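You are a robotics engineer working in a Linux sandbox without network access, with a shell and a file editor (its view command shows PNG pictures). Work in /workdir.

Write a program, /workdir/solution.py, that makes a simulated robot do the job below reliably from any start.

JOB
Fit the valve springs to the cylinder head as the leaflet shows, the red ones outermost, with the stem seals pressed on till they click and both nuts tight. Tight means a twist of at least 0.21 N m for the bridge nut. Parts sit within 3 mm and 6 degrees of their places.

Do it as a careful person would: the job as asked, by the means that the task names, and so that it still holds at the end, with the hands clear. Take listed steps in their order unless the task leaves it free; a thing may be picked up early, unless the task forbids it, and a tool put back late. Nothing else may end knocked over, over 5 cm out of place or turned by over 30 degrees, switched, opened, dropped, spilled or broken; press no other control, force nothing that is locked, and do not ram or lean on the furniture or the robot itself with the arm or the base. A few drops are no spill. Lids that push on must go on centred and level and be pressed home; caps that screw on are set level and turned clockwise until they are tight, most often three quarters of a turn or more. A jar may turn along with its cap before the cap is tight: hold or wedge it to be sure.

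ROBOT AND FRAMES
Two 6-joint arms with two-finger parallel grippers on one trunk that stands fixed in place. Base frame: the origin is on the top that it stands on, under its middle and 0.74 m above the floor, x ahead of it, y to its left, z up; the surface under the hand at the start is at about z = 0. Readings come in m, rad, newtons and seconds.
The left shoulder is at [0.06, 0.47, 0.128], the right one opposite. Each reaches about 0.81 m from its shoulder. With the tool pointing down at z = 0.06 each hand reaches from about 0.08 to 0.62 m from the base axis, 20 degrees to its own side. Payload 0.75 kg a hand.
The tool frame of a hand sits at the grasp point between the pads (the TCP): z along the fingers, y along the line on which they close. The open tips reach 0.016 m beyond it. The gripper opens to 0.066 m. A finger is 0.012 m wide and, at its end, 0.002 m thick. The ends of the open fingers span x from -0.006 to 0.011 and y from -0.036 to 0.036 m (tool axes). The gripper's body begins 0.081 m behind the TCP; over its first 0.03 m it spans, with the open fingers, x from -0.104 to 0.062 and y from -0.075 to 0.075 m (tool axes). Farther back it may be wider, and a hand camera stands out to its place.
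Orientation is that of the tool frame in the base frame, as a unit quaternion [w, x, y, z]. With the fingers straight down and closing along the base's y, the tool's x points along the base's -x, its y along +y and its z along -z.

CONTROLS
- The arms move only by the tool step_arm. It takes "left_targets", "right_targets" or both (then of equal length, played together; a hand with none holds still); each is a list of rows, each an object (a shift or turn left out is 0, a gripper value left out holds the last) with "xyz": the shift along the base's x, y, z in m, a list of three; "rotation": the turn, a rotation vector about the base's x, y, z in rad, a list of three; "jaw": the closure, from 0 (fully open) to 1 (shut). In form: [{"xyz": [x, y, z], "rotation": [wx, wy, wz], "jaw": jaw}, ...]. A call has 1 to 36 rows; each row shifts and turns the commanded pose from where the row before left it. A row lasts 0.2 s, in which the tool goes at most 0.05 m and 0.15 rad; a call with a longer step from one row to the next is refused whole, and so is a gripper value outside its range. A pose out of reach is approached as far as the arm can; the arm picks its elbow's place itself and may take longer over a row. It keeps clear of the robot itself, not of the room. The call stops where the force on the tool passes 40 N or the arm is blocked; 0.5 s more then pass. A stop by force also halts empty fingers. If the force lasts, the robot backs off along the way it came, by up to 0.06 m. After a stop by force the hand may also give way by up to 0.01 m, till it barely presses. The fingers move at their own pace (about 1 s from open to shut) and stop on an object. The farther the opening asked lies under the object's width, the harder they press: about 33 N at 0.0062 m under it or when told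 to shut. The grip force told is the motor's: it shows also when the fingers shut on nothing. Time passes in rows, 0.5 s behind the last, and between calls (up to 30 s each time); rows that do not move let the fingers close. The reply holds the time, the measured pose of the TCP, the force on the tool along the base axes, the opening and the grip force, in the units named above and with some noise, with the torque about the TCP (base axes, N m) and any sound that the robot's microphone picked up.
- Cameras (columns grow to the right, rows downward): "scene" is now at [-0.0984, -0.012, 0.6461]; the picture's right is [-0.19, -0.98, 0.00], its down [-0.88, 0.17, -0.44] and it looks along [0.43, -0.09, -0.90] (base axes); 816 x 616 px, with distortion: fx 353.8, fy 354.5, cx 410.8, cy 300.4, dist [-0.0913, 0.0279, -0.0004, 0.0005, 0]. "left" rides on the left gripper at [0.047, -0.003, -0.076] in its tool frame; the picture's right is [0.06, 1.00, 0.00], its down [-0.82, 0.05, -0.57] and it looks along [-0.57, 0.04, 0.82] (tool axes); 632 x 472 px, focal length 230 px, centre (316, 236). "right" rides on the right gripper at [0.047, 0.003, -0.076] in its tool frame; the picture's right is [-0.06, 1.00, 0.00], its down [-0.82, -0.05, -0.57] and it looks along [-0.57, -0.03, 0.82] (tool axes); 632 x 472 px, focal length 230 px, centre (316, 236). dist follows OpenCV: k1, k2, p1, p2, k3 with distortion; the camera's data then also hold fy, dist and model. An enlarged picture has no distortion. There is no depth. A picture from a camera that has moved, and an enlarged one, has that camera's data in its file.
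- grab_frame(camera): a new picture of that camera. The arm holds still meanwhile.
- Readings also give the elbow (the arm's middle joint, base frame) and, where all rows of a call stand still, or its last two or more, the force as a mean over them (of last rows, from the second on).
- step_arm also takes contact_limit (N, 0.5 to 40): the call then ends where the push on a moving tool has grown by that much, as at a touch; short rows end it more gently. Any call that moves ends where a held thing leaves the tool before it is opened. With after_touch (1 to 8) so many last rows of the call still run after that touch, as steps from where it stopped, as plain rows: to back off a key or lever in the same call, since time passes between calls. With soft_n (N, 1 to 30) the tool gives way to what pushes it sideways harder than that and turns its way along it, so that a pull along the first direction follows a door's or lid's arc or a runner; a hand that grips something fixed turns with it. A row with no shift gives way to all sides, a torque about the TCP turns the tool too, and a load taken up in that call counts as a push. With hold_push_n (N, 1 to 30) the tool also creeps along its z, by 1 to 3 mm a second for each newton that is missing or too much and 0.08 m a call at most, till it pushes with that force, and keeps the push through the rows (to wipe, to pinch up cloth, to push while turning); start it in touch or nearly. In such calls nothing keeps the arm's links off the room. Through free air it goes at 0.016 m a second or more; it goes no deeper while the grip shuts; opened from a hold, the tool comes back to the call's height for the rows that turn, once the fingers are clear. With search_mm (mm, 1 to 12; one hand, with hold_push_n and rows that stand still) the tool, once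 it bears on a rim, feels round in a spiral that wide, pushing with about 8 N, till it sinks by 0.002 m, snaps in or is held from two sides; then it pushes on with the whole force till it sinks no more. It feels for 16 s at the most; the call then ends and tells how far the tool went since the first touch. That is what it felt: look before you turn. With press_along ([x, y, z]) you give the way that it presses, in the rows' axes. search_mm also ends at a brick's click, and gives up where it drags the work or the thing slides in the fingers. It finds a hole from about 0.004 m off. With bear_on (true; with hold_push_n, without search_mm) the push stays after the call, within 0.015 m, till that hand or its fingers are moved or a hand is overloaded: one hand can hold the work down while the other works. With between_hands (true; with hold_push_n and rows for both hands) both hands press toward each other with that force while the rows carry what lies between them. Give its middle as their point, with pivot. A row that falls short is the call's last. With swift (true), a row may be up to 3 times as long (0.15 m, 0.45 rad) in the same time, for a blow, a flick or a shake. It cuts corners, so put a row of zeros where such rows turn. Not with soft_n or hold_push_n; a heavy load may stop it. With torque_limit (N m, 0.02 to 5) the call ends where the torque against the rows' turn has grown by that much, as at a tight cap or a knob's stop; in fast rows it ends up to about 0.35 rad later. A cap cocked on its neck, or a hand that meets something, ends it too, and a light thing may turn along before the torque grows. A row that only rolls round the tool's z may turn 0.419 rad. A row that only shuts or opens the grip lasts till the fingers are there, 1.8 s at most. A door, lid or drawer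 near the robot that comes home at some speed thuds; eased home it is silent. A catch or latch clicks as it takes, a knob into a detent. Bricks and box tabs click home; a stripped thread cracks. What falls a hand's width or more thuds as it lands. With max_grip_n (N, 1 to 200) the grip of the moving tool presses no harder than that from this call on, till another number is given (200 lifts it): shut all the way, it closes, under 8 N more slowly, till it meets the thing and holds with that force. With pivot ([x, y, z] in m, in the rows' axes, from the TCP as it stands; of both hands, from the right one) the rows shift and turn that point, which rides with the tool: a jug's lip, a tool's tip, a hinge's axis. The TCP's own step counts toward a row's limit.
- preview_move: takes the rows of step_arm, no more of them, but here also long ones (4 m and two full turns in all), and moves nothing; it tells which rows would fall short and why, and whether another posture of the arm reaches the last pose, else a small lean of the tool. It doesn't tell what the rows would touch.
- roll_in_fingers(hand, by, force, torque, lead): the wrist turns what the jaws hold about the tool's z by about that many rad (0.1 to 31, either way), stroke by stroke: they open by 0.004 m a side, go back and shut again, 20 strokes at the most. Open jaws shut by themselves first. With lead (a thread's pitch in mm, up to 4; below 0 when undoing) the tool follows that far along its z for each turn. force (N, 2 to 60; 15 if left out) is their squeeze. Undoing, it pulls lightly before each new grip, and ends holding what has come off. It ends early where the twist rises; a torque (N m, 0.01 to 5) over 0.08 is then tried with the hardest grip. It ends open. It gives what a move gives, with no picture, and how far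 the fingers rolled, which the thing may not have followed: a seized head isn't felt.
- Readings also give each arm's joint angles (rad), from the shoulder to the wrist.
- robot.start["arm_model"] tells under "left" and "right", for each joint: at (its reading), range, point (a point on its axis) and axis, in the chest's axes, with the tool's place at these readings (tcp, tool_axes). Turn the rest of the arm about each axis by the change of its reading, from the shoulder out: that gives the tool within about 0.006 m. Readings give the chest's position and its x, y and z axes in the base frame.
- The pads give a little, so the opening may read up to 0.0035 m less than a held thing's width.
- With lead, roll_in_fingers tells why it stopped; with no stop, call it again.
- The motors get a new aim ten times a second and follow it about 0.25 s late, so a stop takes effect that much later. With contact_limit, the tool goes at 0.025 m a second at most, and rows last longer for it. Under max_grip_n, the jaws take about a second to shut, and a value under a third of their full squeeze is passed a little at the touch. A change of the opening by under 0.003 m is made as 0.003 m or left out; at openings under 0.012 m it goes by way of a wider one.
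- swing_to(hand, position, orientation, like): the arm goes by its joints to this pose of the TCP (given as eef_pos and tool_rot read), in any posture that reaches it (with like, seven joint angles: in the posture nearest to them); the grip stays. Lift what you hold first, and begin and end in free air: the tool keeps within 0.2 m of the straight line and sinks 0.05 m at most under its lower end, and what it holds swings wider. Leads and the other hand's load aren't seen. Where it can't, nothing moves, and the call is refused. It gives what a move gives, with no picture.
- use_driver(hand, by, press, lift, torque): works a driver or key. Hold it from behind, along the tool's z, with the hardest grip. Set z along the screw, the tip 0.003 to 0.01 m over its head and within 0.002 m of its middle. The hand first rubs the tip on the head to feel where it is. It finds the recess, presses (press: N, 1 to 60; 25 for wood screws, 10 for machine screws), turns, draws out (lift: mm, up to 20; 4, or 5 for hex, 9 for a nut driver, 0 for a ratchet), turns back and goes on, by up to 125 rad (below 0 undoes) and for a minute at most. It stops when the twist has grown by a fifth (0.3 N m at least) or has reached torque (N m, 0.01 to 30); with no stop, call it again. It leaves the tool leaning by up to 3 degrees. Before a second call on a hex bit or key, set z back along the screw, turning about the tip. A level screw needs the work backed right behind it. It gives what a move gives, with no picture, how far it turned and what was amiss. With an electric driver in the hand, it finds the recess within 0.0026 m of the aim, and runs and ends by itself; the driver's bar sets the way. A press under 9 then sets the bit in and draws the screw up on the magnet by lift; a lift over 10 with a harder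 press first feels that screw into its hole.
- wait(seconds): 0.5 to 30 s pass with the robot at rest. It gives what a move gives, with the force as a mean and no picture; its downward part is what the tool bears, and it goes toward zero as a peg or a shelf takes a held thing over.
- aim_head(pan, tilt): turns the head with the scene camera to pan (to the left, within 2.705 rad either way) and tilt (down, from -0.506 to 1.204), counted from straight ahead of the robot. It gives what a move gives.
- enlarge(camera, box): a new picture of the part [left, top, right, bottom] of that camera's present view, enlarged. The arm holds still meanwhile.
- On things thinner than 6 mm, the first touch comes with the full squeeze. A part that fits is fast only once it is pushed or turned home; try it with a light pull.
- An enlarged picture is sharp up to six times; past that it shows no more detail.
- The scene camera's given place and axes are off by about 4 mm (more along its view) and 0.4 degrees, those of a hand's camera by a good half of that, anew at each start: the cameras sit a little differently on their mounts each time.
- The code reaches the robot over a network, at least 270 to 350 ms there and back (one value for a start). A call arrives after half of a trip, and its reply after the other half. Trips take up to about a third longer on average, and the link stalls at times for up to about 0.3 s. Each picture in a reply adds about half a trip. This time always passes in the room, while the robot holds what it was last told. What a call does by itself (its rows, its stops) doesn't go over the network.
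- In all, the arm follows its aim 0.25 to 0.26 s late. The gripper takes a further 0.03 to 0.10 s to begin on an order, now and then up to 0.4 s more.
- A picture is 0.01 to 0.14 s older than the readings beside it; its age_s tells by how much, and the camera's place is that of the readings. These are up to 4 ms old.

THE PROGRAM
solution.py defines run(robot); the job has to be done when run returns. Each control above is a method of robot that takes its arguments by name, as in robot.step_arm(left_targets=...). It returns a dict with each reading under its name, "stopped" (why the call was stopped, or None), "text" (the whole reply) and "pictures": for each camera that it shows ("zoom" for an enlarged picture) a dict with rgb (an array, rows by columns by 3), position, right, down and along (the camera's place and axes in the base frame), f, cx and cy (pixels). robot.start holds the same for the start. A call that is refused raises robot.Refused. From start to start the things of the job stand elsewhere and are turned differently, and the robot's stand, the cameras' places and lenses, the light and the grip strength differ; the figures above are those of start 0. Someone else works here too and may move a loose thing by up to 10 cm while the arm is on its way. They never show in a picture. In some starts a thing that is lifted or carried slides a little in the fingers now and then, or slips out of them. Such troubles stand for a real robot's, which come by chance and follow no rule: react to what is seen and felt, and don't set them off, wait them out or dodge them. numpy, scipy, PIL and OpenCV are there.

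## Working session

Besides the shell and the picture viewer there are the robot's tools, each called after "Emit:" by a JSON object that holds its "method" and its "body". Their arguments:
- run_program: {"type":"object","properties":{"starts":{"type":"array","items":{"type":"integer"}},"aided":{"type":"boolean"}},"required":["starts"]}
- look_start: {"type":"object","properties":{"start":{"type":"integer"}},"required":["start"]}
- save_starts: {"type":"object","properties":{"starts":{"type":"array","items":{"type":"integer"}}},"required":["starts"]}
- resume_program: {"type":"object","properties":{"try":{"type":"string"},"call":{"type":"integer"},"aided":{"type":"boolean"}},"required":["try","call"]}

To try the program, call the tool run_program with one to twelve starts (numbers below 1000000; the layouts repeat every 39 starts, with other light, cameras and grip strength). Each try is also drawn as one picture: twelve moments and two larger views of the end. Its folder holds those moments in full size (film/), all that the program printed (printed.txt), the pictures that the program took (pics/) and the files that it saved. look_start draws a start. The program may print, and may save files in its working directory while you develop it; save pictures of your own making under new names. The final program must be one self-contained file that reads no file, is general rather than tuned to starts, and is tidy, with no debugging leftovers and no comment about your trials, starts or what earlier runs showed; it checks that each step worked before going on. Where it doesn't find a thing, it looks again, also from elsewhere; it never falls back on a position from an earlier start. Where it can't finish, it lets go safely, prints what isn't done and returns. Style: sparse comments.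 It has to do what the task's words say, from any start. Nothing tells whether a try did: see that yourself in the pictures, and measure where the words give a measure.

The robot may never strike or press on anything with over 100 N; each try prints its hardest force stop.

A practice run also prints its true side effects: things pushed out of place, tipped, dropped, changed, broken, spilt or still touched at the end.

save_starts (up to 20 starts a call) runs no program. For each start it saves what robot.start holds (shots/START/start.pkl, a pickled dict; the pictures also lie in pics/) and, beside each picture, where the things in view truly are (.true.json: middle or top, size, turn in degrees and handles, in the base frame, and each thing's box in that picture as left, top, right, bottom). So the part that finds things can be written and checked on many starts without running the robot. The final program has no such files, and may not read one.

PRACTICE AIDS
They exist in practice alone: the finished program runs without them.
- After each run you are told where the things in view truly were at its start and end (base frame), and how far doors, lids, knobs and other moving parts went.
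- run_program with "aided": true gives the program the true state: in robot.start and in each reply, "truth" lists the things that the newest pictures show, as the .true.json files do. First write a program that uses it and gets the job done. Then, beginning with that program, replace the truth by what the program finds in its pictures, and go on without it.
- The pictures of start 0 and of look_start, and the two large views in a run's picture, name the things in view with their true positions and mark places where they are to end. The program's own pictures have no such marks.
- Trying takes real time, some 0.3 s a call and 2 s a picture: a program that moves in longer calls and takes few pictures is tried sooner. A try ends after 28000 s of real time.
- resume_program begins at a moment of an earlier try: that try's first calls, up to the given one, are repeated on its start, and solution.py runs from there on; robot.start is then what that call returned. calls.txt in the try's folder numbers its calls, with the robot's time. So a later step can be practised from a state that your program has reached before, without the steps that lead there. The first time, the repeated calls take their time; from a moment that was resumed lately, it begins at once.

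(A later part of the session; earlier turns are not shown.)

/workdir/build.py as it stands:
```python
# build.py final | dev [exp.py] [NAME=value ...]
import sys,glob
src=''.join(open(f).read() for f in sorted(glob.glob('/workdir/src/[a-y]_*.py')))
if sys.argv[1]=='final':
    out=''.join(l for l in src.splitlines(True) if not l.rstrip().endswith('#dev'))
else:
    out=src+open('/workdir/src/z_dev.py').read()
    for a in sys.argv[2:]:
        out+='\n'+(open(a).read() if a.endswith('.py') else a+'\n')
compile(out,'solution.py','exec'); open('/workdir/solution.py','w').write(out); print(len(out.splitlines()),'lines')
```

```bash
cd /workdir && ./py build.py final && awk 'length>120' solution.py | wc -l && cp solution.py old/final_c.py && rm -rf old/c11 && cp -r src old/c11 && diff old/final_b.py solution.py; grep -n "#" solution.py | head -40; grep -n "open(\|truth\|import" solution.py
```

```text
2066 lines
0
640a641
> DECOYS = [standing((4, 20, 17), -62, y, -46) for y in (-55, 55)] + [standing((5, 3), -68, y, -60) for y in (-132, 132)]
1489c1490
<         self.loose, self.fitted, self.poor_views = [], [], []
---
>         self.loose, self.fitted, self.poor_views, self.tried = [], [], [], []
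1499a1501,1504
>     def decoys(self):
>         """The ports and screws on the cylinder head's front, which look like retainers."""
>         return [decoy.at(self.chart.place(HEAD)) for decoy in DECOYS]
> 
1564a1570,1571
>                 for decoy in self.decoys():
>                     coarse.hide(decoy.corners, 2)
1592c1599,1601
<             for part in [part for part in self.loose if part.kind is kind]:
---
>             for part in sorted((part for part in self.loose if part.kind is kind), key=self.failures):
>                 if views is None and self.failures(part) > 1:
>                     break
1604a1614,1617
>     def failures(self, part):
>         """How often a grip has come to nothing where the part seems to be."""
>         return sum(norm(point - part.middle) < 0.025 for point in self.tried)
> 
1658c1671
<         for _ in range(3):
---
>         for look in range(3):
1684c1697
<             elif not seen:
---
>             elif not seen and (look or part.kind.shape.tint):
1691c1704,1705
<         found = seen.merit > (SURE if sunk or norm(seen.middle - part.middle) > span + 0.01 else least)
---
>         decoy = part.kind is RETAINER and any(solid.gap(seen.middle) < 10 * MM for solid in self.decoys())
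>         found = not decoy and seen.merit > (SURE if sunk or norm(seen.middle - part.middle) > span + 0.01 else least)
1765a1780
>         self.tried.append(part.middle)
1781a1797
>         self.tried.pop()
1989a2006
>                     self.poor_views, self.tried = [], []
1991c2008
<                         arm.shunned, self.poor_views = [], []
---
>                         arm.shunned = []
19:# ---------------------------------------------------------------- geometry
99:# ---------------------------------------------------------------- pictures
101:# hue, its tolerance and the least saturation
542:# ---------------------------------------------------------------- the things of the job
762:# ---------------------------------------------------------------- where things and cameras truly are
845:# ---------------------------------------------------------------- finding things
966:# ---------------------------------------------------------------- the arms
1242:# ---------------------------------------------------------------- choosing grips and places
1471:# ---------------------------------------------------------------- keeping track of the table
1723:# ---------------------------------------------------------------- the job
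2031:        # A nut that bore on the bridge while the other was still high would tip it.
2:import copy
3:import itertools
4:from contextlib import suppress
5:from functools import cache, cached_property
7:import cv2
8:import numpy as np
9:from scipy import ndimage
10:from scipy.spatial import cKDTree
11:from scipy.spatial.transform import Rotation
```

Emit:
{"method": "run_program", "body": {"starts": [402,410,411,413,414,415]}}

```text
start 402: the program ran to its end; ended at 1615 s after 848 calls; force stops 0; side effects: none; picture: runs/047_start402/film.png
truly, at the start (base frame, m): red valve spring middle [0.395, 0.122, 0.02], turned 78.0 degrees; spring retainer middle [0.363, -0.246, 0.019], turned -54.0 degrees; blue valve spring middle [0.396, 0.261, 0.02], turned 102.0 degrees; spring retainer middle [0.351, -0.315, 0.019], turned -57.0 degrees; blue valve spring middle [0.314, 0.203, 0.034], turned -3.0 degrees; spring retainer middle [0.474, -0.463, 0.005], turned -145.0 degrees; red valve spring middle [0.244, 0.14, 0.013], turned 100.0 degrees; spring retainer middle [0.468, -0.343, 0.005], turned 34.0 degrees; spring bridge middle [0.42, -0.365, 0.019], turned -90.0 degrees; stem seal middle [0.332, 0.103, 0.007], turned -80.0 degrees; stem seal middle [0.41, 0.221, 0.007], turned -45.0 degrees; stem seal middle [0.31, 0.294, 0.021], turned -173.0 degrees; stem seal middle [0.348, 0.23, 0.021], turned -79.0 degrees; bridge nut middle [0.36, -0.45, 0.022], turned -64.0 degrees; bridge nut middle [0.254, -0.436, 0.008], turned -36.0 degrees; twin head middle [0.325, -0.05, 0.071], turned -90.0 degrees
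truly, at the end (base frame, m): red valve spring middle [0.326, -0.125, 0.092], turned 87.0 degrees; blue valve spring middle [0.325, -0.025, 0.092], turned 61.0 degrees; spring retainer middle [0.326, 0.026, 0.112], turned -26.0 degrees; blue valve spring middle [0.325, -0.075, 0.092], turned 8.0 degrees; spring retainer middle [0.326, -0.124, 0.112], turned -85.0 degrees; red valve spring middle [0.326, 0.025, 0.092], turned -133.0 degrees; spring bridge middle [0.325, -0.051, 0.122], turned -90.0 degrees; bridge nut middle [0.325, 0.063, 0.134], turned -5.0 degrees; bridge nut middle [0.325, -0.163, 0.134], turned -58.0 degrees; retainer board middle [0.365, -0.365, 0.011], turned -90.0 degrees; spring board middle [0.325, 0.232, 0.01], turned -81.0 degrees
All parts are fitted and both nuts are tight.

start 410: the program ran to its end; ended at 1446 s after 790 calls; force stops 0; side effects: none; picture: runs/047_start410/film.png
truly, at the start (base frame, m): red valve spring middle [0.329, 0.273, 0.034], turned -98.0 degrees; spring retainer middle [0.309, -0.338, 0.019], turned -25.0 degrees; blue valve spring middle [0.224, 0.257, 0.034], turned 115.0 degrees; spring retainer middle [0.238, -0.255, 0.005], turned 36.0 degrees; blue valve spring middle [0.301, 0.215, 0.034], turned -91.0 degrees; spring retainer middle [0.245, -0.391, 0.008], turned 28.0 degrees; red valve spring middle [0.321, 0.17, 0.034], turned 53.0 degrees; spring retainer middle [0.347, -0.483, 0.019], turned 23.0 degrees; spring bridge middle [0.421, -0.47, 0.017], turned 101.0 degrees; stem seal middle [0.316, 0.121, 0.007], turned 52.0 degrees; stem seal middle [0.256, 0.375, 0.007], turned -152.0 degrees; stem seal middle [0.251, 0.141, 0.021], turned 130.0 degrees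; stem seal middle [0.266, 0.226, 0.021], turned 1.0 degrees; bridge nut middle [0.242, -0.472, 0.01], turned -99.0 degrees; bridge nut middle [0.404, -0.258, 0.022], turned 119.0 degrees; twin head middle [0.275, -0.05, 0.071], turned -90.0 degrees
truly, at the end (base frame, m): red valve spring middle [0.275, -0.125, 0.092], turned -171.0 degrees; spring retainer middle [0.275, -0.026, 0.112], turned 7.0 degrees; blue valve spring middle [0.276, -0.025, 0.092], turned 97.0 degrees; spring retainer middle [0.275, 0.025, 0.112], turned 93.0 degrees; blue valve spring middle [0.274, -0.075, 0.092], turned -107.0 degrees; spring retainer middle [0.275, -0.075, 0.112], turned 26.0 degrees; red valve spring middle [0.275, 0.025, 0.092], turned 37.0 degrees; spring retainer middle [0.276, -0.125, 0.112], turned 82.0 degrees; spring bridge middle [0.275, -0.051, 0.122], turned -90.0 degrees; bridge nut middle [0.275, 0.063, 0.134], turned 90.0 degrees; bridge nut middle [0.275, -0.163, 0.134], turned 42.0 degrees; retainer board middle [0.335, -0.378, 0.011], turned -90.0 degrees; spring board middle [0.272, 0.242, 0.01], turned -91.0 degrees
All parts are fitted and both nuts are tight.

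start 411: the program ran to its end; ended at 1563 s after 856 calls; force stops 0; side effects: none; picture: runs/047_start411/film.png
truly, at the start (base frame, m): red valve spring middle [0.365, 0.244, 0.034], turned -94.0 degrees; spring retainer middle [0.375, -0.25, 0.019], turned -144.0 degrees; blue valve spring middle [0.341, 0.338, 0.02], turned 16.0 degrees; spring retainer middle [0.313, -0.225, 0.008], turned 27.0 degrees; blue valve spring middle [0.33, 0.19, 0.034], turned 35.0 degrees; spring retainer middle [0.386, -0.365, 0.019], turned -106.0 degrees; red valve spring middle [0.405, 0.193, 0.02], turned -11.0 degrees; spring retainer middle [0.385, -0.311, 0.019], turned -158.0 degrees; spring bridge middle [0.48, -0.418, 0.015], turned -74.0 degrees; stem seal middle [0.396, 0.331, 0.007], turned 179.0 degrees; stem seal middle [0.409, 0.258, 0.007], turned -39.0 degrees; stem seal middle [0.249, 0.296, 0.007], turned 36.0 degrees; stem seal middle [0.29, 0.213, 0.021], turned -112.0 degrees; bridge nut middle [0.246, -0.454, 0.008], turned 98.0 degrees; bridge nut middle [0.283, -0.344, 0.01], turned -83.0 degrees; twin head middle [0.325, -0.05, 0.071], turned -90.0 degrees
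truly, at the end (base frame, m): red valve spring middle [0.325, -0.126, 0.092], turned -154.0 degrees; spring retainer middle [0.326, 0.025, 0.112], turned -112.0 degrees; blue valve spring middle [0.326, -0.025, 0.092], turned -8.0 degrees; spring retainer middle [0.325, -0.125, 0.112], turned -89.0 degrees; blue valve spring middle [0.325, -0.075, 0.092], turned -3.0 degrees; red valve spring middle [0.325, 0.025, 0.092], turned -90.0 degrees; spring bridge middle [0.325, -0.051, 0.122], turned 90.0 degrees; stem seal middle [0.325, -0.125, 0.085], turned -82.0 degrees; bridge nut middle [0.325, -0.163, 0.134], turned 103.0 degrees; bridge nut middle [0.325, 0.063, 0.134], turned 158.0 degrees; retainer board middle [0.375, -0.373, 0.011], turned -93.0 degrees; spring board middle [0.333, 0.22, 0.01], turned -94.0 degrees
All parts are fitted and both nuts are tight.

start 413: the program ran to its end; ended at 1607 s after 895 calls; force stops 0; side effects: none; picture: runs/047_start413/film.png
truly, at the start (base frame, m): red valve spring middle [0.345, 0.27, 0.034], turned 108.0 degrees; spring retainer middle [0.316, -0.233, 0.019], turned -117.0 degrees; blue valve spring middle [0.282, 0.406, 0.034], turned 134.0 degrees; spring retainer middle [0.285, -0.131, 0.019], turned 91.0 degrees; blue valve spring middle [0.314, 0.323, 0.034], turned -88.0 degrees; spring retainer middle [0.251, -0.182, 0.019], turned -48.0 degrees; red valve spring middle [0.294, 0.259, 0.034], turned 31.0 degrees; spring retainer middle [0.42, -0.257, 0.005], turned 58.0 degrees; spring bridge middle [0.37, -0.265, 0.019], turned -90.0 degrees; stem seal middle [0.201, 0.343, 0.007], turned -26.0 degrees; stem seal middle [0.363, 0.431, 0.007], turned 14.0 degrees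; stem seal middle [0.267, 0.476, 0.007], turned 71.0 degrees; stem seal middle [0.258, 0.306, 0.021], turned 18.0 degrees; bridge nut middle [0.241, -0.372, 0.022], turned 53.0 degrees; bridge nut middle [0.306, -0.327, 0.022], turned 109.0 degrees; retainer board middle [0.315, -0.265, 0.011], turned -90.0 degrees
truly, at the end (base frame, m): red valve spring middle [0.275, 0.126, 0.092], turned 76.0 degrees; spring retainer middle [0.275, 0.026, 0.112], turned -101.0 degrees; blue valve spring middle [0.275, 0.026, 0.092], turned 76.0 degrees; spring retainer middle [0.275, 0.076, 0.112], turned 77.0 degrees; blue valve spring middle [0.275, 0.076, 0.092], turned -113.0 degrees; spring retainer middle [0.275, 0.126, 0.112], turned -76.0 degrees; red valve spring middle [0.275, -0.024, 0.092], turned 7.0 degrees; spring retainer middle [0.275, -0.024, 0.112], turned 87.0 degrees; spring bridge middle [0.275, 0.05, 0.122], turned -90.0 degrees; bridge nut middle [0.275, 0.163, 0.134], turned 168.0 degrees; bridge nut middle [0.275, -0.063, 0.134], turned 72.0 degrees; spring board middle [0.283, 0.348, 0.01], turned -88.0 degrees; retainer board middle [0.315, -0.265, 0.011], turned -90.0 degrees
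All parts are fitted and both nuts are tight.

start 414: the program ran to its end; ended at 1475 s after 758 calls; force stops 0; side effects: none; picture: runs/047_start414/film.png
truly, at the start (base frame, m): red valve spring middle [0.149, 0.243, 0.013], turned -100.0 degrees; spring retainer middle [0.166, -0.224, 0.005], turned 131.0 degrees; blue valve spring middle [0.313, 0.301, 0.034], turned 169.0 degrees; spring retainer middle [0.173, -0.28, 0.008], turned 31.0 degrees; blue valve spring middle [0.315, 0.136, 0.013], turned 74.0 degrees; spring retainer middle [0.268, -0.345, 0.019], turned -45.0 degrees; red valve spring middle [0.317, 0.227, 0.02], turned 52.0 degrees; spring retainer middle [0.381, -0.243, 0.005], turned 83.0 degrees; spring bridge middle [0.317, -0.343, 0.019], turned -90.0 degrees; stem seal middle [0.23, 0.203, 0.021], turned 1.0 degrees; stem seal middle [0.296, 0.346, 0.007], turned -172.0 degrees; stem seal middle [0.252, 0.258, 0.021], turned -22.0 degrees; stem seal middle [0.231, 0.153, 0.021], turned 174.0 degrees; bridge nut middle [0.374, -0.484, 0.008], turned 96.0 degrees; bridge nut middle [0.194, -0.351, 0.022], turned 120.0 degrees; twin head middle [0.225, -0.05, 0.071], turned -90.0 degrees
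truly, at the end (base frame, m): red valve spring middle [0.225, -0.125, 0.092], turned -15.0 degrees; spring retainer middle [0.225, 0.024, 0.112], turned -167.0 degrees; blue valve spring middle [0.226, -0.075, 0.092], turned 120.0 degrees; spring retainer middle [0.224, -0.026, 0.112], turned 40.0 degrees; blue valve spring middle [0.225, -0.025, 0.092], turned -175.0 degrees; spring retainer middle [0.225, -0.076, 0.112], turned -11.0 degrees; red valve spring middle [0.224, 0.025, 0.092], turned 31.0 degrees; spring retainer middle [0.225, -0.125, 0.112], turned 84.0 degrees; spring bridge middle [0.225, -0.051, 0.122], turned -90.0 degrees; bridge nut middle [0.225, 0.063, 0.134], turned 176.0 degrees; bridge nut middle [0.225, -0.163, 0.134], turned 121.0 degrees; retainer board middle [0.262, -0.342, 0.011], turned -90.0 degrees; spring board middle [0.243, 0.241, 0.01], turned -103.0 degrees
All parts are fitted and both nuts are tight.

start 415: the program ran to its end; ended at 1416 s after 738 calls; force stops 0; side effects: none; picture: runs/047_start415/film.png
truly, at the start (base frame, m): red valve spring middle [0.37, 0.266, 0.034], turned -90.0 degrees; spring retainer middle [0.354, -0.238, 0.019], turned 104.0 degrees; blue valve spring middle [0.353, 0.36, 0.02], turned 26.0 degrees; spring retainer middle [0.475, -0.225, 0.005], turned 70.0 degrees; blue valve spring middle [0.326, 0.279, 0.034], turned -121.0 degrees; spring retainer middle [0.421, -0.26, 0.019], turned 144.0 degrees; red valve spring middle [0.267, 0.24, 0.02], turned 72.0 degrees; spring retainer middle [0.276, -0.502, 0.008], turned 20.0 degrees; spring bridge middle [0.483, -0.396, 0.005], turned -93.0 degrees; stem seal middle [0.346, 0.125, 0.007], turned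 -35.0 degrees; stem seal middle [0.327, 0.216, 0.021], turned 51.0 degrees; stem seal middle [0.441, 0.178, 0.007], turned 67.0 degrees; stem seal middle [0.282, 0.161, 0.021], turned -53.0 degrees; bridge nut middle [0.304, -0.308, 0.022], turned 41.0 degrees; bridge nut middle [0.276, -0.388, 0.014], turned 109.0 degrees; twin head middle [0.325, -0.05, 0.071], turned -90.0 degrees
truly, at the end (base frame, m): red valve spring middle [0.324, -0.125, 0.092], turned -152.0 degrees; spring retainer middle [0.324, 0.026, 0.112], turned 108.0 degrees; blue valve spring middle [0.325, -0.025, 0.092], turned -17.0 degrees; blue valve spring middle [0.325, -0.075, 0.092], turned -122.0 degrees; red valve spring middle [0.325, 0.026, 0.092], turned 53.0 degrees; spring retainer middle [0.324, -0.125, 0.112], turned 9.0 degrees; spring bridge middle [0.325, -0.05, 0.122], turned -90.0 degrees; stem seal middle [0.325, -0.075, 0.085], turned -6.0 degrees; stem seal middle [0.325, -0.125, 0.085], turned -14.0 degrees; bridge nut middle [0.325, -0.163, 0.134], turned 12.0 degrees; bridge nut middle [0.325, 0.063, 0.134], turned -68.0 degrees; retainer board middle [0.365, -0.365, 0.011], turned -90.0 degrees; spring board middle [0.34, 0.24, 0.01], turned -90.0 degrees
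All parts are fitted and both nuts are tight.
```

```bash
cd /workdir && for r in runs/047_*; do echo $r $(grep -c aim_head $r/calls.txt) $(cat $r/printed.txt | head -3); done; cat tmp/jumps.py | head -30; ls runs/047_start402/film
```

```text
runs/047_start402 2 All parts are fitted and both nuts are tight.
runs/047_start410 2 All parts are fitted and both nuts are tight.
runs/047_start411 3 All parts are fitted and both nuts are tight.
runs/047_start413 2 All parts are fitted and both nuts are tight.
runs/047_start414 1 All parts are fitted and both nuts are tight.
runs/047_start415 1 All parts are fitted and both nuts are tight.
import sys,os,json,glob,numpy as np
for d in sorted(glob.glob('runs/04[3-9]*')):
    if not os.path.isdir(d+'/pics'): continue
    fs=[f for f in sorted(os.listdir(d+'/pics'),key=lambda s:int(s.split('_')[0])) if f.endswith(('left.json','right.json'))]
    js=[json.load(open(f'{d}/pics/{f}')) for f in fs]
    out=[];n=0
    for k in range(max(1,len(fs)-32),len(fs)-1):
        a,b,c=js[k-1],js[k],js[k+1]
        same=fs[k-1].split('_')[1]==fs[k].split('_')[1]==fs[k+1].split('_')[1]
        gap=int(fs[k].split('_')[0])-int(fs[k-1].split('_')[0])
        if same and np.dot(a['right'],b['right'])>0.97 and b['along'][2]<-0.78 and 0.2<b['position'][2]<0.258 and gap>=6:
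            n+=1
            j=np.linalg.norm((np.array(b['position'])-a['position'])[:2])
            if j>0.012: out.append(f'{fs[k][:-5]}:{j*1000:.0f}')
    print(d[5:],n,'log' if os.path.exists(d+'/log.txt') else '',out)
00_0s.png
01_49s.png
02_93s.png
03_151s.png
04_264s.png
05_378s.png
06_580s.png
07_771s.png
08_951s.png
09_1124s.png
10_1314s.png
11_1615s.png
```

View /workdir/runs/047_start402/film.png

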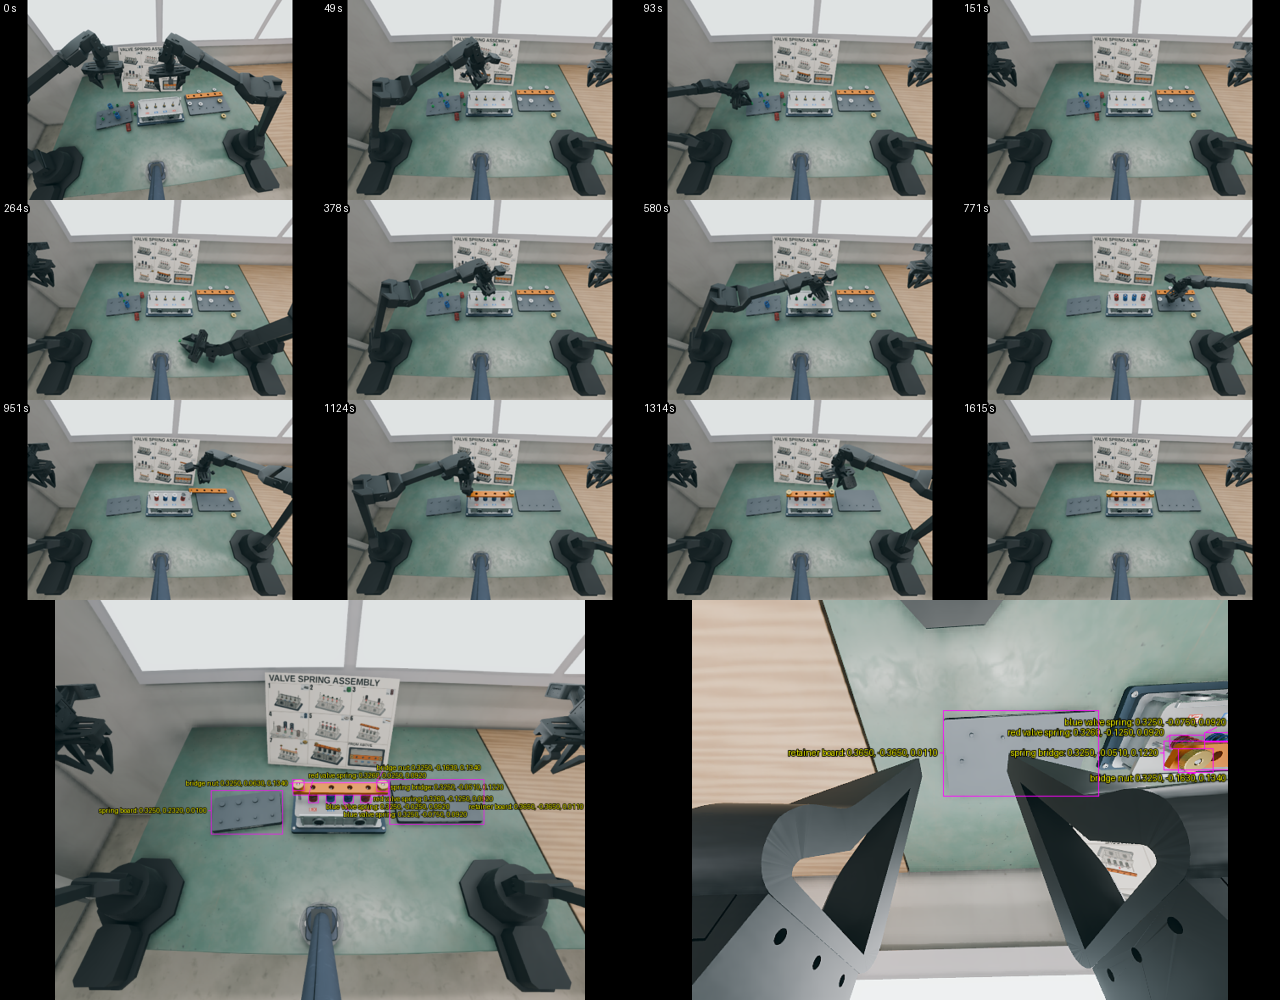

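Emit:
{"method": "run_program", "body": {"starts": [416,417,418,420,421,422]}}

```text
start 416: the program ran to its end; ended at 1485 s after 774 calls; force stops 0; side effects: none; picture: runs/048_start416/film.png
truly, at the start (base frame, m): red valve spring middle [0.27, 0.369, 0.013], turned 4.0 degrees; spring retainer middle [0.251, -0.223, 0.019], turned 107.0 degrees; blue valve spring middle [0.322, 0.316, 0.034], turned -88.0 degrees; spring retainer middle [0.266, -0.484, 0.019], turned 4.0 degrees; blue valve spring middle [0.202, 0.12, 0.013], turned 109.0 degrees; spring retainer middle [0.196, -0.512, 0.005], turned -8.0 degrees; red valve spring middle [0.304, 0.136, 0.034], turned -98.0 degrees; spring retainer middle [0.317, -0.341, 0.019], turned 29.0 degrees; spring bridge middle [0.397, -0.389, 0.017], turned 82.0 degrees; stem seal middle [0.41, 0.179, 0.007], turned -24.0 degrees; stem seal middle [0.237, 0.241, 0.021], turned 9.0 degrees; stem seal middle [0.345, 0.122, 0.007], turned 123.0 degrees; stem seal middle [0.226, 0.183, 0.007], turned -141.0 degrees; bridge nut middle [0.217, -0.436, 0.011], turned -82.0 degrees; bridge nut middle [0.218, -0.285, 0.008], turned 106.0 degrees; twin head middle [0.275, -0.05, 0.071], turned -90.0 degrees
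truly, at the end (base frame, m): red valve spring middle [0.275, 0.025, 0.092], turned -19.0 degrees; spring retainer middle [0.276, 0.026, 0.112], turned 152.0 degrees; blue valve spring middle [0.275, -0.075, 0.092], turned -124.0 degrees; spring retainer middle [0.275, -0.025, 0.112], turned 64.0 degrees; blue valve spring middle [0.275, -0.026, 0.092], turned 133.0 degrees; spring retainer middle [0.274, -0.125, 0.112], turned 66.0 degrees; red valve spring middle [0.274, -0.125, 0.092], turned -75.0 degrees; spring retainer middle [0.275, -0.075, 0.112], turned 60.0 degrees; spring bridge middle [0.275, -0.05, 0.122], turned 90.0 degrees; bridge nut middle [0.275, 0.063, 0.134], turned -134.0 degrees; bridge nut middle [0.275, -0.163, 0.134], turned 95.0 degrees; retainer board middle [0.312, -0.352, 0.011], turned -93.0 degrees; spring board middle [0.295, 0.237, 0.01], turned -88.0 degrees
All parts are fitted and both nuts are tight.

start 417: the program ran to its end; ended at 1636 s after 853 calls; force stops 0; side effects: none; picture: runs/048_start417/film.png
truly, at the start (base frame, m): red valve spring middle [0.283, 0.383, 0.034], turned -105.0 degrees; spring retainer middle [0.362, -0.39, 0.019], turned -91.0 degrees; blue valve spring middle [0.355, 0.17, 0.013], turned -171.0 degrees; spring retainer middle [0.269, -0.299, 0.008], turned 162.0 degrees; blue valve spring middle [0.246, 0.219, 0.013], turned -92.0 degrees; spring retainer middle [0.344, -0.44, 0.019], turned -138.0 degrees; red valve spring middle [0.3, 0.271, 0.034], turned -25.0 degrees; spring retainer middle [0.341, -0.243, 0.019], turned 141.0 degrees; spring bridge middle [0.469, -0.27, 0.005], turned 91.0 degrees; stem seal middle [0.409, 0.407, 0.007], turned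 -45.0 degrees; stem seal middle [0.376, 0.233, 0.021], turned -123.0 degrees; stem seal middle [0.407, 0.278, 0.007], turned 117.0 degrees; stem seal middle [0.25, 0.329, 0.007], turned 78.0 degrees; bridge nut middle [0.408, -0.255, 0.022], turned 45.0 degrees; bridge nut middle [0.28, -0.458, 0.011], turned -5.0 degrees; retainer board middle [0.358, -0.311, 0.011], turned -92.0 degrees
truly, at the end (base frame, m): red valve spring middle [0.325, 0.075, 0.092], turned 124.0 degrees; blue valve spring middle [0.325, 0.025, 0.092], turned 30.0 degrees; spring retainer middle [0.324, -0.076, 0.112], turned -114.0 degrees; blue valve spring middle [0.326, -0.025, 0.092], turned 133.0 degrees; red valve spring middle [0.324, -0.075, 0.092], turned -32.0 degrees; spring retainer middle [0.325, 0.075, 0.112], turned -173.0 degrees; spring bridge middle [0.325, -0.001, 0.122], turned 90.0 degrees; stem seal middle [0.325, -0.075, 0.085], turned 9.0 degrees; bridge nut middle [0.325, 0.113, 0.134], turned 77.0 degrees; bridge nut middle [0.325, -0.113, 0.134], turned 76.0 degrees; retainer board middle [0.358, -0.311, 0.011], turned -92.0 degrees; spring board middle [0.337, 0.298, 0.01], turned -92.0 degrees
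All parts are fitted and both nuts are tight.

start 418: the program ran to its end; ended at 1566 s after 812 calls; force stops 0; side effects: none; picture: runs/048_start418/film.png
truly, at the start (base frame, m): red valve spring middle [0.297, 0.238, 0.034], turned -110.0 degrees; spring retainer middle [0.214, -0.298, 0.019], turned -139.0 degrees; blue valve spring middle [0.23, 0.213, 0.034], turned -66.0 degrees; spring retainer middle [0.363, -0.486, 0.008], turned -150.0 degrees; blue valve spring middle [0.334, 0.306, 0.013], turned 79.0 degrees; spring retainer middle [0.308, -0.234, 0.008], turned -9.0 degrees; red valve spring middle [0.236, 0.273, 0.034], turned 38.0 degrees; spring retainer middle [0.242, -0.445, 0.019], turned 122.0 degrees; spring bridge middle [0.353, -0.344, 0.016], turned 11.0 degrees; stem seal middle [0.313, 0.153, 0.007], turned -99.0 degrees; stem seal middle [0.205, 0.336, 0.021], turned -154.0 degrees; stem seal middle [0.263, 0.106, 0.007], turned 51.0 degrees; stem seal middle [0.166, 0.307, 0.007], turned 21.0 degrees; bridge nut middle [0.33, -0.433, 0.022], turned -103.0 degrees; bridge nut middle [0.297, -0.289, 0.022], turned -6.0 degrees; valve spring leaflet middle [0.511, -0.021, 0.133], turned -86.0 degrees
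truly, at the end (base frame, m): red valve spring middle [0.225, -0.125, 0.092], turned -172.0 degrees; spring retainer middle [0.225, 0.025, 0.112], turned -109.0 degrees; blue valve spring middle [0.225, -0.075, 0.092], turned -83.0 degrees; spring retainer middle [0.225, -0.075, 0.112], turned -98.0 degrees; blue valve spring middle [0.224, -0.025, 0.092], turned 71.0 degrees; spring retainer middle [0.225, -0.125, 0.112], turned 24.0 degrees; red valve spring middle [0.225, 0.026, 0.092], turned 15.0 degrees; spring retainer middle [0.224, -0.026, 0.112], turned -178.0 degrees; spring bridge middle [0.225, -0.051, 0.122], turned 90.0 degrees; bridge nut middle [0.225, -0.163, 0.134], turned -66.0 degrees; bridge nut middle [0.225, 0.063, 0.134], turned 19.0 degrees; retainer board middle [0.247, -0.375, 0.011], turned -78.0 degrees; spring board middle [0.238, 0.242, 0.01], turned -89.0 degrees
All parts are fitted and both nuts are tight.

start 420: the program ran to its end; ended at 1517 s after 785 calls; force stops 0; side effects: none; picture: runs/048_start420/film.png
truly, at the start (base frame, m): red valve spring middle [0.327, 0.368, 0.013], turned -178.0 degrees; spring retainer middle [0.43, -0.373, 0.005], turned 41.0 degrees; blue valve spring middle [0.194, 0.188, 0.013], turned 86.0 degrees; spring retainer middle [0.209, -0.387, 0.005], turned -38.0 degrees; blue valve spring middle [0.343, 0.214, 0.034], turned -89.0 degrees; spring retainer middle [0.32, -0.382, 0.019], turned -179.0 degrees; red valve spring middle [0.256, 0.379, 0.013], turned -12.0 degrees; spring retainer middle [0.228, -0.307, 0.012], turned 116.0 degrees; spring bridge middle [0.37, -0.365, 0.019], turned -90.0 degrees; stem seal middle [0.298, 0.269, 0.021], turned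 95.0 degrees; stem seal middle [0.197, 0.23, 0.007], turned 148.0 degrees; stem seal middle [0.258, 0.25, 0.021], turned 125.0 degrees; stem seal middle [0.269, 0.103, 0.007], turned -124.0 degrees; bridge nut middle [0.204, -0.494, 0.008], turned -75.0 degrees; bridge nut middle [0.282, -0.511, 0.011], turned -5.0 degrees; twin head middle [0.275, -0.05, 0.071], turned -90.0 degrees
truly, at the end (base frame, m): red valve spring middle [0.275, 0.025, 0.092], turned 102.0 degrees; spring retainer middle [0.275, -0.074, 0.112], turned 85.0 degrees; blue valve spring middle [0.275, -0.025, 0.092], turned -76.0 degrees; spring retainer middle [0.276, 0.025, 0.112], turned -93.0 degrees; blue valve spring middle [0.275, -0.075, 0.092], turned -109.0 degrees; spring retainer middle [0.275, -0.025, 0.112], turned -136.0 degrees; red valve spring middle [0.274, -0.125, 0.092], turned -105.0 degrees; spring retainer middle [0.274, -0.125, 0.112], turned 106.0 degrees; spring bridge middle [0.275, -0.051, 0.122], turned -90.0 degrees; bridge nut middle [0.275, -0.163, 0.134], turned -75.0 degrees; bridge nut middle [0.275, 0.063, 0.134], turned 144.0 degrees; retainer board middle [0.315, -0.365, 0.011], turned -90.0 degrees; spring board middle [0.29, 0.24, 0.01], turned -90.0 degrees
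All parts are fitted and both nuts are tight.

start 421: the program ran to its end; ended at 1593 s after 820 calls; force stops 0; side effects: none; picture: runs/048_start421/film.png
truly, at the start (base frame, m): red valve spring middle [0.37, 0.266, 0.034], turned -90.0 degrees; spring retainer middle [0.324, -0.221, 0.008], turned -32.0 degrees; blue valve spring middle [0.37, 0.318, 0.034], turned -90.0 degrees; spring retainer middle [0.25, -0.46, 0.005], turned -107.0 degrees; blue valve spring middle [0.415, 0.163, 0.02], turned 31.0 degrees; spring retainer middle [0.473, -0.324, 0.005], turned -107.0 degrees; red valve spring middle [0.37, 0.162, 0.034], turned -90.0 degrees; spring retainer middle [0.395, -0.31, 0.019], turned 129.0 degrees; spring bridge middle [0.43, -0.493, 0.019], turned -63.0 degrees; stem seal middle [0.332, 0.289, 0.021], turned -51.0 degrees; stem seal middle [0.284, 0.278, 0.021], turned 110.0 degrees; stem seal middle [0.267, 0.327, 0.007], turned -2.0 degrees; stem seal middle [0.318, 0.196, 0.021], turned -30.0 degrees; bridge nut middle [0.3, -0.467, 0.022], turned 5.0 degrees; bridge nut middle [0.27, -0.393, 0.01], turned 24.0 degrees; twin head middle [0.325, -0.05, 0.071], turned -90.0 degrees
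truly, at the end (base frame, m): red valve spring middle [0.324, 0.025, 0.092], turned -114.0 degrees; spring retainer middle [0.325, -0.126, 0.112], turned 38.0 degrees; blue valve spring middle [0.324, -0.025, 0.092], turned -114.0 degrees; blue valve spring middle [0.326, -0.075, 0.092], turned 19.0 degrees; red valve spring middle [0.325, -0.125, 0.092], turned -76.0 degrees; spring retainer middle [0.325, 0.025, 0.112], turned 160.0 degrees; spring bridge middle [0.325, -0.051, 0.122], turned 90.0 degrees; bridge nut middle [0.325, -0.163, 0.134], turned 5.0 degrees; bridge nut middle [0.325, 0.063, 0.134], turned -161.0 degrees; retainer board middle [0.365, -0.365, 0.011], turned -90.0 degrees; spring board middle [0.34, 0.24, 0.01], turned -90.0 degrees
All parts are fitted and both nuts are tight.

start 422: the program ran to its end; ended at 1529 s after 811 calls; force stops 0; side effects: none; picture: runs/048_start422/film.png
truly, at the start (base frame, m): red valve spring middle [0.237, 0.334, 0.013], turned 97.0 degrees; spring retainer middle [0.358, -0.331, 0.019], turned -54.0 degrees; blue valve spring middle [0.428, 0.25, 0.013], turned -92.0 degrees; spring retainer middle [0.327, -0.4, 0.019], turned -16.0 degrees; blue valve spring middle [0.339, 0.325, 0.034], turned 21.0 degrees; spring retainer middle [0.297, -0.304, 0.008], turned -106.0 degrees; red valve spring middle [0.413, 0.367, 0.02], turned -81.0 degrees; spring retainer middle [0.359, -0.136, 0.019], turned -157.0 degrees; spring bridge middle [0.457, -0.185, 0.016], turned -84.0 degrees; stem seal middle [0.266, 0.441, 0.007], turned 173.0 degrees; stem seal middle [0.387, 0.488, 0.007], turned -17.0 degrees; stem seal middle [0.315, 0.378, 0.021], turned 152.0 degrees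; stem seal middle [0.305, 0.441, 0.021], turned -65.0 degrees; bridge nut middle [0.276, -0.196, 0.01], turned 0.0 degrees; bridge nut middle [0.399, -0.37, 0.022], turned -81.0 degrees; spring board middle [0.34, 0.34, 0.01], turned -90.0 degrees
truly, at the end (base frame, m): red valve spring middle [0.325, 0.125, 0.092], turned -107.0 degrees; spring retainer middle [0.325, 0.026, 0.112], turned -23.0 degrees; blue valve spring middle [0.326, 0.075, 0.092], turned 28.0 degrees; spring retainer middle [0.326, 0.075, 0.112], turned 15.0 degrees; blue valve spring middle [0.324, 0.025, 0.092], turned -17.0 degrees; spring retainer middle [0.325, -0.024, 0.112], turned -60.0 degrees; red valve spring middle [0.325, -0.025, 0.092], turned -121.0 degrees; spring retainer middle [0.326, 0.126, 0.112], turned 171.0 degrees; spring bridge middle [0.325, 0.051, 0.122], turned -90.0 degrees; bridge nut middle [0.325, -0.063, 0.134], turned -23.0 degrees; bridge nut middle [0.325, 0.163, 0.134], turned -91.0 degrees; spring board middle [0.34, 0.34, 0.01], turned -90.0 degrees; retainer board middle [0.383, -0.266, 0.011], turned -81.0 degrees
All parts are fitted and both nuts are tight.
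```

```bash
cd /workdir && cmp solution.py old/final_c.py && for r in runs/04[78]_*; do echo $r heads $(grep -c aim_head $r/calls.txt) rolls $(grep -c roll_in $r/calls.txt) "$(cat $r/printed.txt | head -3)"; done; ./py tmp/jumps.py | tail -12; cat tmp/allz.py; head -5 runs/047_start402/calls.txt; tail -12 runs/047_start402/calls.txt | cut -c1-200
```

```text
runs/047_start402 heads 2 rolls 0 All parts are fitted and both nuts are tight.
runs/047_start410 heads 2 rolls 0 All parts are fitted and both nuts are tight.
runs/047_start411 heads 3 rolls 0 All parts are fitted and both nuts are tight.
runs/047_start413 heads 2 rolls 0 All parts are fitted and both nuts are tight.
runs/047_start414 heads 1 rolls 0 All parts are fitted and both nuts are tight.
runs/047_start415 heads 1 rolls 0 All parts are fitted and both nuts are tight.
runs/048_start416 heads 1 rolls 0 All parts are fitted and both nuts are tight.
runs/048_start417 heads 3 rolls 0 All parts are fitted and both nuts are tight.
runs/048_start418 heads 1 rolls 0 All parts are fitted and both nuts are tight.
runs/048_start420 heads 2 rolls 0 All parts are fitted and both nuts are tight.
runs/048_start421 heads 1 rolls 0 All parts are fitted and both nuts are tight.
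runs/048_start422 heads 2 rolls 0 All parts are fitted and both nuts are tight.
047_start402 14  []
047_start410 15  []
047_start411 14  []
047_start413 16  []
047_start414 13  []
047_start415 14  []
048_start416 15  []
048_start417 15  []
048_start418 19  []
048_start420 6  []
048_start421 15  []
048_start422 15  []
import sys,os,cv2,numpy as np
out=[]
for d in sys.argv[2:]:
    names=sorted([f[:-4] for f in os.listdir(f'runs/{d}/pics') if f.endswith('.png')],key=lambda s:int(s.split('_')[0]))
    z=[];skip=0
    for s in names:
        if s.endswith('scene') and not s.startswith('000'): skip=12; continue
        if s.endswith('zoom'):
            if skip: skip-=1; continue
            z.append(s)
    w,h,cols=88,66,22
    ims=[cv2.putText(cv2.resize(cv2.imread(f'runs/{d}/pics/{s}.png'),(w,h),interpolation=cv2.INTER_AREA),s[:-5],(1,10),0,0.36,(255,0,255),1) for s in z]
    ims=[cv2.putText(np.zeros((h,w,3),np.uint8),d[9:],(4,40),0,0.9,(255,255,255),2)]+ims
    while len(ims)%cols: ims.append(np.zeros_like(ims[0]))
    out+= [np.hstack(ims[i:i+cols]) for i in range(0,len(ims),cols)]
cv2.imwrite(sys.argv[1],np.vstack(out))
1 3.3 s step_arm
2 7.5 s step_arm
3 8.9 s aim_head
4 9.3 s grab_frame
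5 9.8 s enlarge
837 1597.4 s grab_frame
838 1597.9 s enlarge
839 1600.3 s step_arm
840 1601.5 s step_arm
841 1602.7 s step_arm
842 1603.9 s step_arm
843 1605.1 s step_arm
844 1606.5 s step_arm
845 1608.0 s step_arm
846 1609.2 s step_arm
847 1611.6 s step_arm
848 1615.3 s step_arm
```

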